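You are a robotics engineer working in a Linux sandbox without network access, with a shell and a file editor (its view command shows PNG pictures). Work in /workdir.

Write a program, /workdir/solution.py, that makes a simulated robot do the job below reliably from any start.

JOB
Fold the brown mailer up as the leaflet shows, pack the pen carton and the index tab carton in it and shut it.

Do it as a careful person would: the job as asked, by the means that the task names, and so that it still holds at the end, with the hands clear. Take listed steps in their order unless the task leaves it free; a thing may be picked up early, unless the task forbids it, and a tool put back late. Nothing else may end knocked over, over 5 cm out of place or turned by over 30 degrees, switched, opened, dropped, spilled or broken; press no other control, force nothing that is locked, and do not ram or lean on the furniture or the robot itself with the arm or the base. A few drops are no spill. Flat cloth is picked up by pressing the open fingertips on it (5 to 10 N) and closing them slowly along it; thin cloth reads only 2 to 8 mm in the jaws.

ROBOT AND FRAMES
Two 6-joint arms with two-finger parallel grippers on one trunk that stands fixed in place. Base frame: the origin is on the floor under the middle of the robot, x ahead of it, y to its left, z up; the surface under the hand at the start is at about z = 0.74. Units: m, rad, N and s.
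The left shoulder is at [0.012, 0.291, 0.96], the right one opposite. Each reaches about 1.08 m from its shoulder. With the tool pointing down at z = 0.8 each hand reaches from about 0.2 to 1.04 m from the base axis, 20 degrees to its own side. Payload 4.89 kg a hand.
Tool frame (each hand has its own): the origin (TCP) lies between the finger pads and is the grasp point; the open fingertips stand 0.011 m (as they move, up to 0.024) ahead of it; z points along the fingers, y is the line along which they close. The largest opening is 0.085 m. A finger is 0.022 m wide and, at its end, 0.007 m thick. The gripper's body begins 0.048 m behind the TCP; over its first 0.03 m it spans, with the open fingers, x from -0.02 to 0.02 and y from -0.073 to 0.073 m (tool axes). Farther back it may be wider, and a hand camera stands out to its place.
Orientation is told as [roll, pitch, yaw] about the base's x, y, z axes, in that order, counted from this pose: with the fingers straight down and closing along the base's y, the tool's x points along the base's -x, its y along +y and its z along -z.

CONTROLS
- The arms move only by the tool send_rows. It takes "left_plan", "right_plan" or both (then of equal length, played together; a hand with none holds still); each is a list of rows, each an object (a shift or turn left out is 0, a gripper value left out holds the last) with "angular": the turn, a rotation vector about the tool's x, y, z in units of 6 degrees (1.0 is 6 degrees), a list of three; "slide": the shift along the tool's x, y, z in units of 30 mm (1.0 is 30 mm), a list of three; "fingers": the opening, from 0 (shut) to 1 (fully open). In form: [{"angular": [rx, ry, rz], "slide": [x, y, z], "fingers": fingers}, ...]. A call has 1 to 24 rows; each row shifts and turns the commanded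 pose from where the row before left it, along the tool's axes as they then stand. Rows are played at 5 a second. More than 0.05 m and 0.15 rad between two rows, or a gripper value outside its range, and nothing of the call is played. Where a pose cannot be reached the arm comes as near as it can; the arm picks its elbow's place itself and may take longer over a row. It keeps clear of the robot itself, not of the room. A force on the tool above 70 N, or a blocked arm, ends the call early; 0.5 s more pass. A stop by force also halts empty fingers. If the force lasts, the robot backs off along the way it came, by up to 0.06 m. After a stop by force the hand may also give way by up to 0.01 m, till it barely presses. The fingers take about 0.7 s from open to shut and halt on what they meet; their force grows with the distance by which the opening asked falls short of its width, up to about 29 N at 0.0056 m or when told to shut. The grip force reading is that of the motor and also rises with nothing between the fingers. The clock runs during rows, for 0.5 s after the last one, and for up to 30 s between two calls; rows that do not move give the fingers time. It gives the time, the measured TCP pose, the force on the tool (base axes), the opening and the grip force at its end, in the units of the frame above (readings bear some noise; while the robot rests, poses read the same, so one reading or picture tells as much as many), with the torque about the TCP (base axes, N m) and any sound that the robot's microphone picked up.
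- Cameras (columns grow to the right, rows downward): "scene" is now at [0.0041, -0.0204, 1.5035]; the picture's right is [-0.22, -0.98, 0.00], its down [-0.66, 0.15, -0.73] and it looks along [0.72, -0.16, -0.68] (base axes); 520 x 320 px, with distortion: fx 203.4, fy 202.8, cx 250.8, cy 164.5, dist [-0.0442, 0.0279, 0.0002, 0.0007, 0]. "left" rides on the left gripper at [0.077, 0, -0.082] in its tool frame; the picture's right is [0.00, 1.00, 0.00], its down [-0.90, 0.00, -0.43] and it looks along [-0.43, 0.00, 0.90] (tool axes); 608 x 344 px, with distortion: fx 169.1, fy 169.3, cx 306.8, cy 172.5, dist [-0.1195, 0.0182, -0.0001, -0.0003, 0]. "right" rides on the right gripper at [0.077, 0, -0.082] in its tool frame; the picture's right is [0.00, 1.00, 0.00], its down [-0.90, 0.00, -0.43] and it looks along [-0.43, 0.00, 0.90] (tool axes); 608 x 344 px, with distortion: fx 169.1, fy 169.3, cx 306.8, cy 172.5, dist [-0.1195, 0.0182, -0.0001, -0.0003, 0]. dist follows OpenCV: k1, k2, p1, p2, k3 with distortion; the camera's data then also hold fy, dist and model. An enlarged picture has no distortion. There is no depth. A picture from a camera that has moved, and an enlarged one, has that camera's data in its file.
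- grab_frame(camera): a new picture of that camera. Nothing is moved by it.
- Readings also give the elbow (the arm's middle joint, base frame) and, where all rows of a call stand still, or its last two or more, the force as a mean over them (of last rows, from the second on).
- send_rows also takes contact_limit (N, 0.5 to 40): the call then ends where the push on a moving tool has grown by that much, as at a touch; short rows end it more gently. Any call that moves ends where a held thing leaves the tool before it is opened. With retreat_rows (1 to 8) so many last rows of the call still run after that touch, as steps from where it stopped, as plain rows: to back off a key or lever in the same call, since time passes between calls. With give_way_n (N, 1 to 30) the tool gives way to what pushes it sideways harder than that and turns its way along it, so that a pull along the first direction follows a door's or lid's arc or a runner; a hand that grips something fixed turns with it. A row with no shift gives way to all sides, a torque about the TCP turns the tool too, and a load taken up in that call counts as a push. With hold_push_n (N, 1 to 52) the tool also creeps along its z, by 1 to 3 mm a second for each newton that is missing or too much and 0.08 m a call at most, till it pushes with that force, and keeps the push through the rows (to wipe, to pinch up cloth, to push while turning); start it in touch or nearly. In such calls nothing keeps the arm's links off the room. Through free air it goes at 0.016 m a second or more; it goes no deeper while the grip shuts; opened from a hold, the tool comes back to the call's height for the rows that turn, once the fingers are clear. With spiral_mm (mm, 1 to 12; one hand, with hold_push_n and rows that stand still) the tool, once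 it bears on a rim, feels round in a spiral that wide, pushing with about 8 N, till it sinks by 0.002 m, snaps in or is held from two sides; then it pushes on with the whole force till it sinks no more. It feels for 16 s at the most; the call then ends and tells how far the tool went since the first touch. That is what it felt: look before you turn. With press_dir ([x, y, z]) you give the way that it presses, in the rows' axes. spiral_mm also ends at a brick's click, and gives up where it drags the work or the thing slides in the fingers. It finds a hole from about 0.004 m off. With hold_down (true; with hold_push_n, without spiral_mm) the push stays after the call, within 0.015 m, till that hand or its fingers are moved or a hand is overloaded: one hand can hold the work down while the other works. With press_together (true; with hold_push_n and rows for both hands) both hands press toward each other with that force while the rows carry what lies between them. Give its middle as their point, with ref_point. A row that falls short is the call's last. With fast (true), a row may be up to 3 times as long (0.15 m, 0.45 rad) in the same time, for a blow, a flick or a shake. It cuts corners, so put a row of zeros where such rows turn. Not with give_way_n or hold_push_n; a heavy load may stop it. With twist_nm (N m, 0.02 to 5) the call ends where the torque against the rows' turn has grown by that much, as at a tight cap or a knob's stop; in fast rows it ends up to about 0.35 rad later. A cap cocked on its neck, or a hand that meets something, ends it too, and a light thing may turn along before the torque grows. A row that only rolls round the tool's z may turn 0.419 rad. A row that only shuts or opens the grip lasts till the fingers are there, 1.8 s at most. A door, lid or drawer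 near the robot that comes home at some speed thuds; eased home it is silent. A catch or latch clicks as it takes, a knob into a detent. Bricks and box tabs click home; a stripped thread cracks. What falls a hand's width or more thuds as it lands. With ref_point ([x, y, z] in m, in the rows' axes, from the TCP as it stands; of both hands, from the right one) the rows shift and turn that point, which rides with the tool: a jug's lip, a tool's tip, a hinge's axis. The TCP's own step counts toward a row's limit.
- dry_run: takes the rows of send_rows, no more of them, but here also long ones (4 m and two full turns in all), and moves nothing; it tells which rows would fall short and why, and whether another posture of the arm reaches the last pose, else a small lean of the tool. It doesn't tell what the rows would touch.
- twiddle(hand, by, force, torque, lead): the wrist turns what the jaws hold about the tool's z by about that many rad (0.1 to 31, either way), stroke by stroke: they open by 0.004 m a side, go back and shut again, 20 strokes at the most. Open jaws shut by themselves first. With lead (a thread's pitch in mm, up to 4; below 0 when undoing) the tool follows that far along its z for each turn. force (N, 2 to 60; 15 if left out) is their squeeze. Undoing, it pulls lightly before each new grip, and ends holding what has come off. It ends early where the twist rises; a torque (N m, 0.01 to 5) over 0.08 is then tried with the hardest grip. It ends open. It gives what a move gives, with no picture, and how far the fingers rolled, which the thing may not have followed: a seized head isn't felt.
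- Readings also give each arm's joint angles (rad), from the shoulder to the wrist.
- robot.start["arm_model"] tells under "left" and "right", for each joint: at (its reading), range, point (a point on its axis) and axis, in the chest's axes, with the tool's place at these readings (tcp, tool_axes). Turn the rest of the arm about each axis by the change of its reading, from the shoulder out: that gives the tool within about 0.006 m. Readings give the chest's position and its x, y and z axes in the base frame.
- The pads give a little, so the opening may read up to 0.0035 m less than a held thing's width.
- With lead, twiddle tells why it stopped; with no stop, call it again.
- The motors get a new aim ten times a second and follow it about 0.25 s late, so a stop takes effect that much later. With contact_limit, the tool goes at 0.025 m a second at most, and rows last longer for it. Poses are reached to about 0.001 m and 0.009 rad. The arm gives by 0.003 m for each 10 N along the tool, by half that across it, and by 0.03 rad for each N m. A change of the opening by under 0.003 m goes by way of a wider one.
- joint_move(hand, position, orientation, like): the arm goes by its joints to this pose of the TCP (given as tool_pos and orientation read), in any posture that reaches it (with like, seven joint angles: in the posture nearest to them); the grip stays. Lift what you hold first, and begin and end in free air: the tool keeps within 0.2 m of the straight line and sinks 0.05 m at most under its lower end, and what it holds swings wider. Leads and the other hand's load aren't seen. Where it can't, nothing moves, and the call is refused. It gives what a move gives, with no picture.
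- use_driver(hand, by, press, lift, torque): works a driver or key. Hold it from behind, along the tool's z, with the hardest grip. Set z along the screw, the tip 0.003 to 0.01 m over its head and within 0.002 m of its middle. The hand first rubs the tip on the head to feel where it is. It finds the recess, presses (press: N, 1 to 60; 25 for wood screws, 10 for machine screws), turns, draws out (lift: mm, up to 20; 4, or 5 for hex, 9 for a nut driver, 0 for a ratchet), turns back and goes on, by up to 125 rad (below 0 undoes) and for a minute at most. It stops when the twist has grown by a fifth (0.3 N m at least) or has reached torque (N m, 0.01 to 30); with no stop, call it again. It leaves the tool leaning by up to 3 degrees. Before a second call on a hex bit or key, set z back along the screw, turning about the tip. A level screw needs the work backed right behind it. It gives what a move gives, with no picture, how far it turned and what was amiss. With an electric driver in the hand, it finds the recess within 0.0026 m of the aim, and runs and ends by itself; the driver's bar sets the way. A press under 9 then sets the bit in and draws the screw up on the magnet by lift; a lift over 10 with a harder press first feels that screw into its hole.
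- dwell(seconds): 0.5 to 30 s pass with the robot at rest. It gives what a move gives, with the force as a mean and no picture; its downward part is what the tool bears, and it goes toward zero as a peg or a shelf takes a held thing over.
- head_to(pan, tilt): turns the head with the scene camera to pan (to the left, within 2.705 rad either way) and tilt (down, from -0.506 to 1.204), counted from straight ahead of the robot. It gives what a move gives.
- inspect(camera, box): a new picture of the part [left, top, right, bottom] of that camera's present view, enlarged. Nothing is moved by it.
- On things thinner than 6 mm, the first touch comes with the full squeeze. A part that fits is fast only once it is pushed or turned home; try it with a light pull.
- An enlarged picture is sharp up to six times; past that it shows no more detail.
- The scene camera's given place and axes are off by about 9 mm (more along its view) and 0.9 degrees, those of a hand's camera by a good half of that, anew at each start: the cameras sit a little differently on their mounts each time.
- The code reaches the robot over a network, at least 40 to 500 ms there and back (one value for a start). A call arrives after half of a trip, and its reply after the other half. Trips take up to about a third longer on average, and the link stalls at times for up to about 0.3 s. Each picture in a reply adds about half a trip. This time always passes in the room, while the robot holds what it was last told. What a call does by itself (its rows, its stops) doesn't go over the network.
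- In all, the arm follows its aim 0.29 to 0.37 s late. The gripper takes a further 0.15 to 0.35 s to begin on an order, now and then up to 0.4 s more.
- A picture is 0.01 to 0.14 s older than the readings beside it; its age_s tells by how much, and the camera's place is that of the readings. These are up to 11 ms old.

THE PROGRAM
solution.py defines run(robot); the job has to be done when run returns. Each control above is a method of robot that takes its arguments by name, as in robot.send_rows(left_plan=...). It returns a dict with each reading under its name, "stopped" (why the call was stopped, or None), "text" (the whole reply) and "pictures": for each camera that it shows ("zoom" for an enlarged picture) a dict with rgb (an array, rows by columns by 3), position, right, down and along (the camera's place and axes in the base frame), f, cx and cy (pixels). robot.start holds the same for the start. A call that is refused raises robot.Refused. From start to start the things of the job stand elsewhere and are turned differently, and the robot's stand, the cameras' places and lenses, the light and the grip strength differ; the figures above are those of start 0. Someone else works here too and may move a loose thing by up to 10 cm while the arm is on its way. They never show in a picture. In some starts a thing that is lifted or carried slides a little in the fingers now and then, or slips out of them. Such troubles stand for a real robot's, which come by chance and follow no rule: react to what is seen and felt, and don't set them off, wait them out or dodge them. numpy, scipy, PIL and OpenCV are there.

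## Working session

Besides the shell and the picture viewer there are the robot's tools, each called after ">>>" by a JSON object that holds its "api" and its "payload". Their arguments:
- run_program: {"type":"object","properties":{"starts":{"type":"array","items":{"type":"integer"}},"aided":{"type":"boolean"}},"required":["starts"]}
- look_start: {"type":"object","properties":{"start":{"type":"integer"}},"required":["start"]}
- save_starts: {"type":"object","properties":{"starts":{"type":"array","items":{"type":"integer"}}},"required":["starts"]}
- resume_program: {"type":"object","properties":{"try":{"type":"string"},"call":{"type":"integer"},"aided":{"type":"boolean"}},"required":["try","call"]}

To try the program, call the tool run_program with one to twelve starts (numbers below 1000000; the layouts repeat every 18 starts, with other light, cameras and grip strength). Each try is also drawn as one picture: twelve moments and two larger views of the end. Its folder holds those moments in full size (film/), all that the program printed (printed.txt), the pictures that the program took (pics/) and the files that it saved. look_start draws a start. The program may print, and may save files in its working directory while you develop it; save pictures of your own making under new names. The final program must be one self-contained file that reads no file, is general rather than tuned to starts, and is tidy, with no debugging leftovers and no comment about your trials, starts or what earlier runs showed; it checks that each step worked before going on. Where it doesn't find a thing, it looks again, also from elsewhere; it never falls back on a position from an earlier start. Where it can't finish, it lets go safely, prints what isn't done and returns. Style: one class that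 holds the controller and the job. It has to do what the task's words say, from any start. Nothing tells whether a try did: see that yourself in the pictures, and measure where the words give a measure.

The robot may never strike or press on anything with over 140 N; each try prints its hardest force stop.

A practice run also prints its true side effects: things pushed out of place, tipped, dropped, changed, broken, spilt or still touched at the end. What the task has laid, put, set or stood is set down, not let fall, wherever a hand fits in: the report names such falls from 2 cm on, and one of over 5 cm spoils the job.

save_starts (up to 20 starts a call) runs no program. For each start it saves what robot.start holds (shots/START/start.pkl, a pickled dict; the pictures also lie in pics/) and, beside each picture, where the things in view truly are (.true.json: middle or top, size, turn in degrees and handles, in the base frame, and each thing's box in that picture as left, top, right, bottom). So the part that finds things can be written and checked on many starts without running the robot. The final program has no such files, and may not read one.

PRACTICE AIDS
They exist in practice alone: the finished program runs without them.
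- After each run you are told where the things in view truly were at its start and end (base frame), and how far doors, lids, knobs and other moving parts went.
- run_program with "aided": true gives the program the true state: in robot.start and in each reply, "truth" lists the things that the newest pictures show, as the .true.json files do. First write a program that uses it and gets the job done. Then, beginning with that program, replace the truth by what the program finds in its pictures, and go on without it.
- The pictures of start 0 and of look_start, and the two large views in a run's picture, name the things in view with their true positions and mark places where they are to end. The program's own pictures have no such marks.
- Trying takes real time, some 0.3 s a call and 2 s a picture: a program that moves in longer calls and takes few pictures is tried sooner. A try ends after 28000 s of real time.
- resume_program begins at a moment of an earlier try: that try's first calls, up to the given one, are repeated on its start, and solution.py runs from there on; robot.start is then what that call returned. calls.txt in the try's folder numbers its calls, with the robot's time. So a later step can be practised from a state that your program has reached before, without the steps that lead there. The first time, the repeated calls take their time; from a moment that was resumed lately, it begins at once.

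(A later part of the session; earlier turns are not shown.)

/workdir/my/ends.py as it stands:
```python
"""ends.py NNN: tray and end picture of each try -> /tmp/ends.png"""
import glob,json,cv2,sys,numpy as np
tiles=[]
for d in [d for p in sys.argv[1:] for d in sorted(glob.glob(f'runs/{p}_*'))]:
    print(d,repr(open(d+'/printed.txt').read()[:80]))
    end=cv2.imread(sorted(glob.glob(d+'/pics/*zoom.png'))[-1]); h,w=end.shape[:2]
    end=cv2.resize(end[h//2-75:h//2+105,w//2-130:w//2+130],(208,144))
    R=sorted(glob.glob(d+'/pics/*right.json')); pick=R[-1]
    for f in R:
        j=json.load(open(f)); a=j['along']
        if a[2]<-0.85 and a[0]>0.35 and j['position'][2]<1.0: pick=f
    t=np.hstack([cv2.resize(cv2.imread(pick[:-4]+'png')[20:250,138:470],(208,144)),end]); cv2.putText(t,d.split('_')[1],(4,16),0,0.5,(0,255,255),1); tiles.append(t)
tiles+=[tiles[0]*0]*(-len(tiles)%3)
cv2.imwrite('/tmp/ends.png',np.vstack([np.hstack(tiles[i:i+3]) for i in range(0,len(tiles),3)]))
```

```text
truly, at the end (base frame, m): brown mailer middle [0.745, -0.141, 0.741], turned -92.0 degrees; figure six block middle [0.78, 0.132, 0.765], turned -93.0 degrees; brown mailer left wall top middle [0.748, -0.051, 0.803], turned to 78.2 degrees (shut 90.0, open 0.0); brown mailer right wall top middle [0.743, -0.231, 0.803], turned to 78.8 degrees (shut 90.0, open 0.0); brown mailer left outer wall middle [0.748, -0.047, 0.772], turned to 89.7 degrees (shut 90.0, open 0.0); brown mailer right outer wall middle [0.743, -0.234, 0.772], turned to 89.6 degrees (shut 90.0, open 0.0); brown mailer left inner wall middle [0.748, -0.055, 0.774], turned to 101.0 degrees (shut 90.0, open 0.0); brown mailer left front ear middle [0.714, -0.05, 0.773], turned to 89.4 degrees (shut 90.0, open 0.0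); brown mailer right inner wall middle [0.743, -0.227, 0.774], turned to 100.4 degrees (shut 90.0, open 0.0); brown mailer left lid wing middle [0.749, -0.06, 0.778], turned to 91.7 degrees (shut 90.0, open 0.0); brown mailer right front ear middle [0.709, -0.23, 0.773], turned to 89.4 degrees (shut 90.0, open 0.0); figure three block middle [0.89, 0.107, 0.765], turned -85.0 degrees; figure two block middle [0.77, 0.222, 0.765], turned -84.0 degrees; brown mailer lid middle [0.746, -0.141, 0.8], turned to 91.2 degrees (shut 90.0, open 0.0); brown mailer tuck flap middle [0.694, -0.139, 0.771], turned to 88.2 degrees (shut 90.0, open 0.0); brown mailer front wall middle [0.688, -0.139, 0.771], turned to 83.1 degrees (shut 90.0, open 0.0)
truly, parts that move: brown mailer front wall turns from 90 (shut) to 0 (open) degrees: 0 at the start, -0.3 to 104 on the way, 83.1 at the end; brown mailer left front ear turns from 90 (shut) to 0 (open) degrees: -0 at the start, -0 to 157.8 on the way, 89.4 at the end; brown mailer right front ear turns from 90 (shut) to 0 (open) degrees: -0 at the start, -0 to 156.1 on the way, 89.4 at the end; brown mailer left outer wall turns from 90 (shut) to 0 (open) degrees: -0 at the start, -0 to 90.4 on the way, 89.7 at the end; brown mailer left wall top turns from 90 (shut) to 0 (open) degrees: 0 at the start, 0 to 89.4 on the way, 78.2 at the end; brown mailer left inner wall turns from 90 (shut) to 0 (open) degrees: 0 at the start, 0 to 109.5 on the way, 101 at the end; brown mailer left back ear turns from 90 (shut) to 0 (open) degrees: 0 at the start, -28.1 to 161.1 on the way, 90.1 at the end; brown mailer left lid wing turns from 90 (shut) to 0 (open) degrees: 0 at the start, 0 to 172 on the way, 91.7 at the end

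start 108: the program ran to its end; ended at 769 s after 408 calls; force stops 0; side effects: none; picture: runs/077_start108/film.png
truly, at the start (base frame, m): brown mailer middle [0.826, -0.365, 0.741], turned 74.0 degrees; pen carton middle [0.766, 0.045, 0.749], turned -124.0 degrees; brown mailer inside top [0.823, -0.364, 0.743], turned 74.0 degrees; index tab carton middle [0.954, -0.038, 0.749], turned -12.0 degrees; figure six block middle [0.73, 0.182, 0.765], turned -93.0 degrees; brown mailer left lid wing middle [0.636, -0.418, 0.741], turned to 0.0 degrees (shut 90.0, open 0.0); brown mailer tuck flap middle [0.59, -0.296, 0.741], turned to -0.0 degrees (shut 90.0, open 0.0); brown mailer lid middle [0.666, -0.318, 0.741], turned to -0.0 degrees (shut 90.0, open 0.0); figure two block middle [0.72, 0.272, 0.765], turned -84.0 degrees; figure three block middle [0.84, 0.157, 0.765], turned -85.0 degrees; brown mailer left back ear middle [0.715, -0.451, 0.741], turned to 0.0 degrees (shut 90.0, open 0.0); brown mailer back wall middle [0.745, -0.341, 0.741], turned to -0.0 degrees (shut 90.0, open 0.0); brown mailer right lid wing middle [0.695, -0.218, 0.741], turned to 0.0 degrees (shut 90.0, open 0.0); grooved post middle [0.95, 0.149, 0.798], turned -180.0 degrees; brown mailer left outer wall middle [0.791, -0.484, 0.741], turned to -0.0 degrees (shut 90.0, open 0.0); brown mailer left wall top middle [0.782, -0.517, 0.741], turned to 0.0 degrees (shut 90.0, open 0.0)
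truly, at the end (base frame, m): brown mailer middle [0.697, -0.192, 0.741], turned -92.0 degrees; brown mailer left wall top middle [0.699, -0.101, 0.803], turned to 78.8 degrees (shut 90.0, open 0.0); brown mailer right wall top middle [0.694, -0.282, 0.803], turned to 77.8 degrees (shut 90.0, open 0.0); brown mailer left outer wall middle [0.699, -0.098, 0.772], turned to 89.6 degrees (shut 90.0, open 0.0); brown mailer right outer wall middle [0.694, -0.285, 0.772], turned to 89.6 degrees (shut 90.0, open 0.0); brown mailer left inner wall middle [0.699, -0.105, 0.774], turned to 100.4 degrees (shut 90.0, open 0.0); brown mailer left front ear middle [0.665, -0.101, 0.773], turned to 89.5 degrees (shut 90.0, open 0.0); brown mailer left lid wing middle [0.706, -0.11, 0.778], turned to 91.4 degrees (shut 90.0, open 0.0); brown mailer right inner wall middle [0.694, -0.278, 0.774], turned to 101.4 degrees (shut 90.0, open 0.0); brown mailer right front ear middle [0.66, -0.281, 0.773], turned to 89.4 degrees (shut 90.0, open 0.0); figure six block middle [0.73, 0.182, 0.765], turned -93.0 degrees; figure three block middle [0.84, 0.157, 0.765], turned -85.0 degrees; brown mailer lid middle [0.703, -0.192, 0.8], turned to 96.5 degrees (shut 90.0, open 0.0); brown mailer tuck flap middle [0.648, -0.19, 0.771], turned to 82.2 degrees (shut 90.0, open 0.0); brown mailer front wall middle [0.639, -0.19, 0.771], turned to 82.7 degrees (shut 90.0, open 0.0); brown mailer back wall middle [0.753, -0.193, 0.772], turned to 85.9 degrees (shut 90.0, open 0.0)
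truly, parts that move: brown mailer left lid wing turns from 90 (shut) to 0 (open) degrees: 0 at the start, 0 to 172 on the way, 91.4 at the end; brown mailer tuck flap turns from 90 (shut) to 0 (open) degrees: -0 at the start, -0 to 106.4 on the way, 82.2 at the end; brown mailer lid turns from 90 (shut) to 0 (open) degrees: -0 at the start, -0 to 96.7 on the way, 96.5 at the end; brown mailer left back ear turns from 90 (shut) to 0 (open) degrees: 0 at the start, -27.9 to 163 on the way, 89.4 at the end; brown mailer back wall turns from 90 (shut) to 0 (open) degrees: -0 at the start, -0.2 to 146.8 on the way, 85.9 at the end; brown mailer right lid wing turns from 90 (shut) to 0 (open) degrees: 0 at the start, -0.5 to 172 on the way, 89 at the end; brown mailer left outer wall turns from 90 (shut) to 0 (open) degrees: -0 at the start, -0.1 to 90.3 on the way, 89.6 at the end; brown mailer left wall top turns from 90 (shut) to 0 (open) degrees: 0 at the start, -0.1 to 89.4 on the way, 78.8 at the end

start 109: the program ran to its end; ended at 746 s after 383 calls; force stops 0; side effects: none; picture: runs/077_start109/film.png
truly, at the start (base frame, m): brown mailer middle [0.798, -0.484, 0.741], turned -21.0 degrees; pen carton middle [0.942, -0.133, 0.749], turned -63.0 degrees; brown mailer inside top [0.799, -0.48, 0.743], turned -21.0 degrees; index tab carton middle [0.656, -0.248, 0.749], turned 139.0 degrees; figure eight block middle [0.665, 0.392, 0.765], turned -95.0 degrees; brown mailer left front ear middle [0.662, -0.52, 0.741], turned to -0.0 degrees (shut 90.0, open 0.0); brown mailer left inner wall middle [0.62, -0.415, 0.741], turned to 0.0 degrees (shut 90.0, open 0.0); brown mailer left wall top middle [0.651, -0.427, 0.741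], turned to 0.0 degrees (shut 90.0, open 0.0); brown mailer left outer wall middle [0.683, -0.439, 0.741], turned to -0.0 degrees (shut 90.0, open 0.0); word block middle [0.67, 0.282, 0.765], turned -92.0 degrees; brown mailer front wall middle [0.767, -0.563, 0.741], turned to 0.0 degrees (shut 90.0, open 0.0); brown mailer left back ear middle [0.722, -0.365, 0.741], turned to 0.0 degrees (shut 90.0, open 0.0); figure two block middle [0.67, 0.172, 0.765], turned -84.0 degrees
truly, at the end (base frame, m): brown mailer middle [0.647, -0.24, 0.741], turned -91.0 degrees; brown mailer right wall top middle [0.644, -0.331, 0.803], turned to 81.1 degrees (shut 90.0, open 0.0); brown mailer left wall top middle [0.649, -0.15, 0.803], turned to 79.4 degrees (shut 90.0, open 0.0); figure six block middle [0.68, 0.082, 0.765], turned -93.0 degrees; brown mailer right outer wall middle [0.644, -0.334, 0.772], turned to 89.6 degrees (shut 90.0, open 0.0); brown mailer left outer wall middle [0.649, -0.147, 0.772], turned to 89.6 degrees (shut 90.0, open 0.0); brown mailer right inner wall middle [0.644, -0.327, 0.774], turned to 98.2 degrees (shut 90.0, open 0.0); brown mailer left inner wall middle [0.649, -0.154, 0.774], turned to 99.8 degrees (shut 90.0, open 0.0); brown mailer right front ear middle [0.61, -0.33, 0.773], turned to 89.6 degrees (shut 90.0, open 0.0); brown mailer left front ear middle [0.615, -0.149, 0.773], turned to 89.5 degrees (shut 90.0, open 0.0); brown mailer left lid wing middle [0.65, -0.159, 0.778], turned to 92.0 degrees (shut 90.0, open 0.0); figure three block middle [0.79, 0.057, 0.765], turned -85.0 degrees; figure two block middle [0.67, 0.172, 0.765], turned -84.0 degrees; brown mailer lid middle [0.647, -0.24, 0.8], turned to 91.3 degrees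 (shut 90.0, open 0.0); brown mailer back wall middle [0.7, -0.242, 0.772], turned to 91.2 degrees (shut 90.0, open 0.0); brown mailer tuck flap middle [0.595, -0.239, 0.771], turned to 88.1 degrees (shut 90.0, open 0.0)
truly, parts that move: brown mailer left front ear turns from 90 (shut) to 0 (open) degrees: -0 at the start, -0 to 152.4 on the way, 89.5 at the end; brown mailer left inner wall turns from 90 (shut) to 0 (open) degrees: 0 at the start, 0 to 110 on the way, 99.8 at the end; brown mailer left wall top turns from 90 (shut) to 0 (open) degrees: 0 at the start, 0 to 90.9 on the way, 79.4 at the end; brown mailer left outer wall turns from 90 (shut) to 0 (open) degrees: -0 at the start, -0 to 90.4 on the way, 89.6 at the end; brown mailer front wall turns from 90 (shut) to 0 (open) degrees: 0 at the start, -0.2 to 102.6 on the way, 82.8 at the end; brown mailer left back ear turns from 90 (shut) to 0 (open) degrees: 0 at the start, -25.1 to 166.2 on the way, 89.5 at the end; brown mailer lid turns from 90 (shut) to 0 (open) degrees: -0 at the start, -1.6 to 91.3 on the way, 91.3 at the end; brown mailer back wall turns from 90 (shut) to 0 (open) degrees: -0 at the start, -0.2 to 145.4 on the way, 91.2 at the end

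start 110: the program ran to its end; ended at 625 s after 376 calls; force stops 0; side effects: none; picture: runs/077_start110/film.png
truly, at the start (base frame, m): brown mailer middle [0.828, -0.207, 0.741], turned 178.0 degrees; pen carton middle [0.671, 0.025, 0.749], turned 74.0 degrees; brown mailer inside top [0.828, -0.211, 0.743], turned 178.0 degrees; index tab carton middle [0.845, 0.051, 0.749], turned -134.0 degrees; brown mailer right inner wall middle [0.637, -0.202, 0.741], turned to 0.0 degrees (shut 90.0, open 0.0); brown mailer right wall top middle [0.67, -0.203, 0.741], turned to 0.0 degrees (shut 90.0, open 0.0); brown mailer right back ear middle [0.712, -0.287, 0.741], turned to 0.0 degrees (shut 90.0, open 0.0); figure six block middle [0.68, 0.182, 0.765], turned -93.0 degrees; brown mailer right outer wall middle [0.704, -0.204, 0.741], turned to -0.0 degrees (shut 90.0, open 0.0); brown mailer right lid wing middle [0.719, -0.372, 0.741], turned to 0.0 degrees (shut 90.0, open 0.0); figure two block middle [0.67, 0.272, 0.765], turned -84.0 degrees; brown mailer right front ear middle [0.716, -0.121, 0.741], turned to -0.0 degrees (shut 90.0, open 0.0); figure three block middle [0.79, 0.157, 0.765], turned -85.0 degrees; brown mailer back wall middle [0.826, -0.292, 0.741], turned to -0.0 degrees (shut 90.0, open 0.0); brown mailer lid middle [0.823, -0.375, 0.741], turned to -0.0 degrees (shut 90.0, open 0.0); word block middle [0.67, 0.382, 0.765], turned -92.0 degrees
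truly, at the end (base frame, m): brown mailer middle [0.645, -0.241, 0.741], turned -91.0 degrees; brown mailer left wall top middle [0.647, -0.151, 0.803], turned to 78.9 degrees (shut 90.0, open 0.0); brown mailer right wall top middle [0.644, -0.331, 0.803], turned to 81.0 degrees (shut 90.0, open 0.0); brown mailer left outer wall middle [0.647, -0.147, 0.772], turned to 89.6 degrees (shut 90.0, open 0.0); brown mailer right outer wall middle [0.644, -0.334, 0.772], turned to 89.6 degrees (shut 90.0, open 0.0); brown mailer left inner wall middle [0.647, -0.154, 0.774], turned to 100.3 degrees (shut 90.0, open 0.0); brown mailer left lid wing middle [0.649, -0.158, 0.778], turned to 89.0 degrees (shut 90.0, open 0.0); brown mailer left front ear middle [0.613, -0.15, 0.773], turned to 89.6 degrees (shut 90.0, open 0.0); brown mailer right inner wall middle [0.644, -0.327, 0.774], turned to 98.2 degrees (shut 90.0, open 0.0); brown mailer right front ear middle [0.61, -0.33, 0.773], turned to 89.7 degrees (shut 90.0, open 0.0); brown mailer lid middle [0.647, -0.241, 0.8], turned to 92.5 degrees (shut 90.0, open 0.0); figure six block middle [0.68, 0.182, 0.765], turned -93.0 degrees; brown mailer tuck flap middle [0.595, -0.24, 0.771], turned to 86.8 degrees (shut 90.0, open 0.0); brown mailer back wall middle [0.699, -0.242, 0.772], turned to 90.0 degrees (shut 90.0, open 0.0); brown mailer front wall middle [0.588, -0.24, 0.771], turned to 82.8 degrees (shut 90.0, open 0.0); figure three block middle [0.79, 0.157, 0.765], turned -85.0 degrees
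truly, parts that move: brown mailer right inner wall turns from 90 (shut) to 0 (open) degrees: 0 at the start, 0 to 102.6 on the way, 98.2 at the end; brown mailer right wall top turns from 90 (shut) to 0 (open) degrees: 0 at the start, -0.1 to 93.9 on the way, 81 at the end; brown mailer right back ear turns from 90 (shut) to 0 (open) degrees: 0 at the start, -28.4 to 158.2 on the way, 89.5 at the end; brown mailer right outer wall turns from 90 (shut) to 0 (open) degrees: -0 at the start, -0 to 90.1 on the way, 89.6 at the end; brown mailer right lid wing turns from 90 (shut) to 0 (open) degrees: 0 at the start, -0.2 to 172 on the way, 89.2 at the end; brown mailer right front ear turns from 90 (shut) to 0 (open) degrees: -0 at the start, -0 to 154 on the way, 89.7 at the end; brown mailer back wall turns from 90 (shut) to 0 (open) degrees: -0 at the start, -0.2 to 147.2 on the way, 90 at the end; brown mailer lid turns from 90 (shut) to 0 (open) degrees: -0 at the start, -1.6 to 92.5 on the way, 92.5 at the end
```

```bash
cd /workdir; python my/ends.py 077; cmp solution.py solution_076.py && echo same
```

```text
runs/077_start100 ''
runs/077_start101 ''
runs/077_start103 ''
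runs/077_start104 ''
runs/077_start108 ''
runs/077_start109 ''
runs/077_start110 ''
runs/077_start95 ''
runs/077_start96 ''
runs/077_start97 ''
runs/077_start98 ''
runs/077_start99 ''
same
```

View /tmp/ends.png

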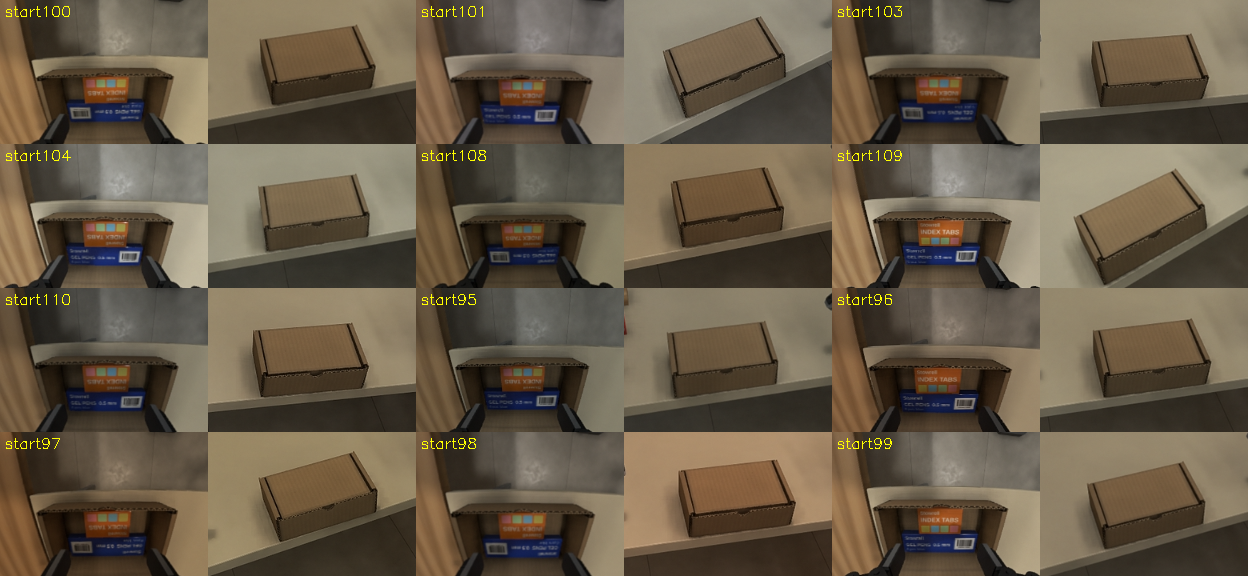

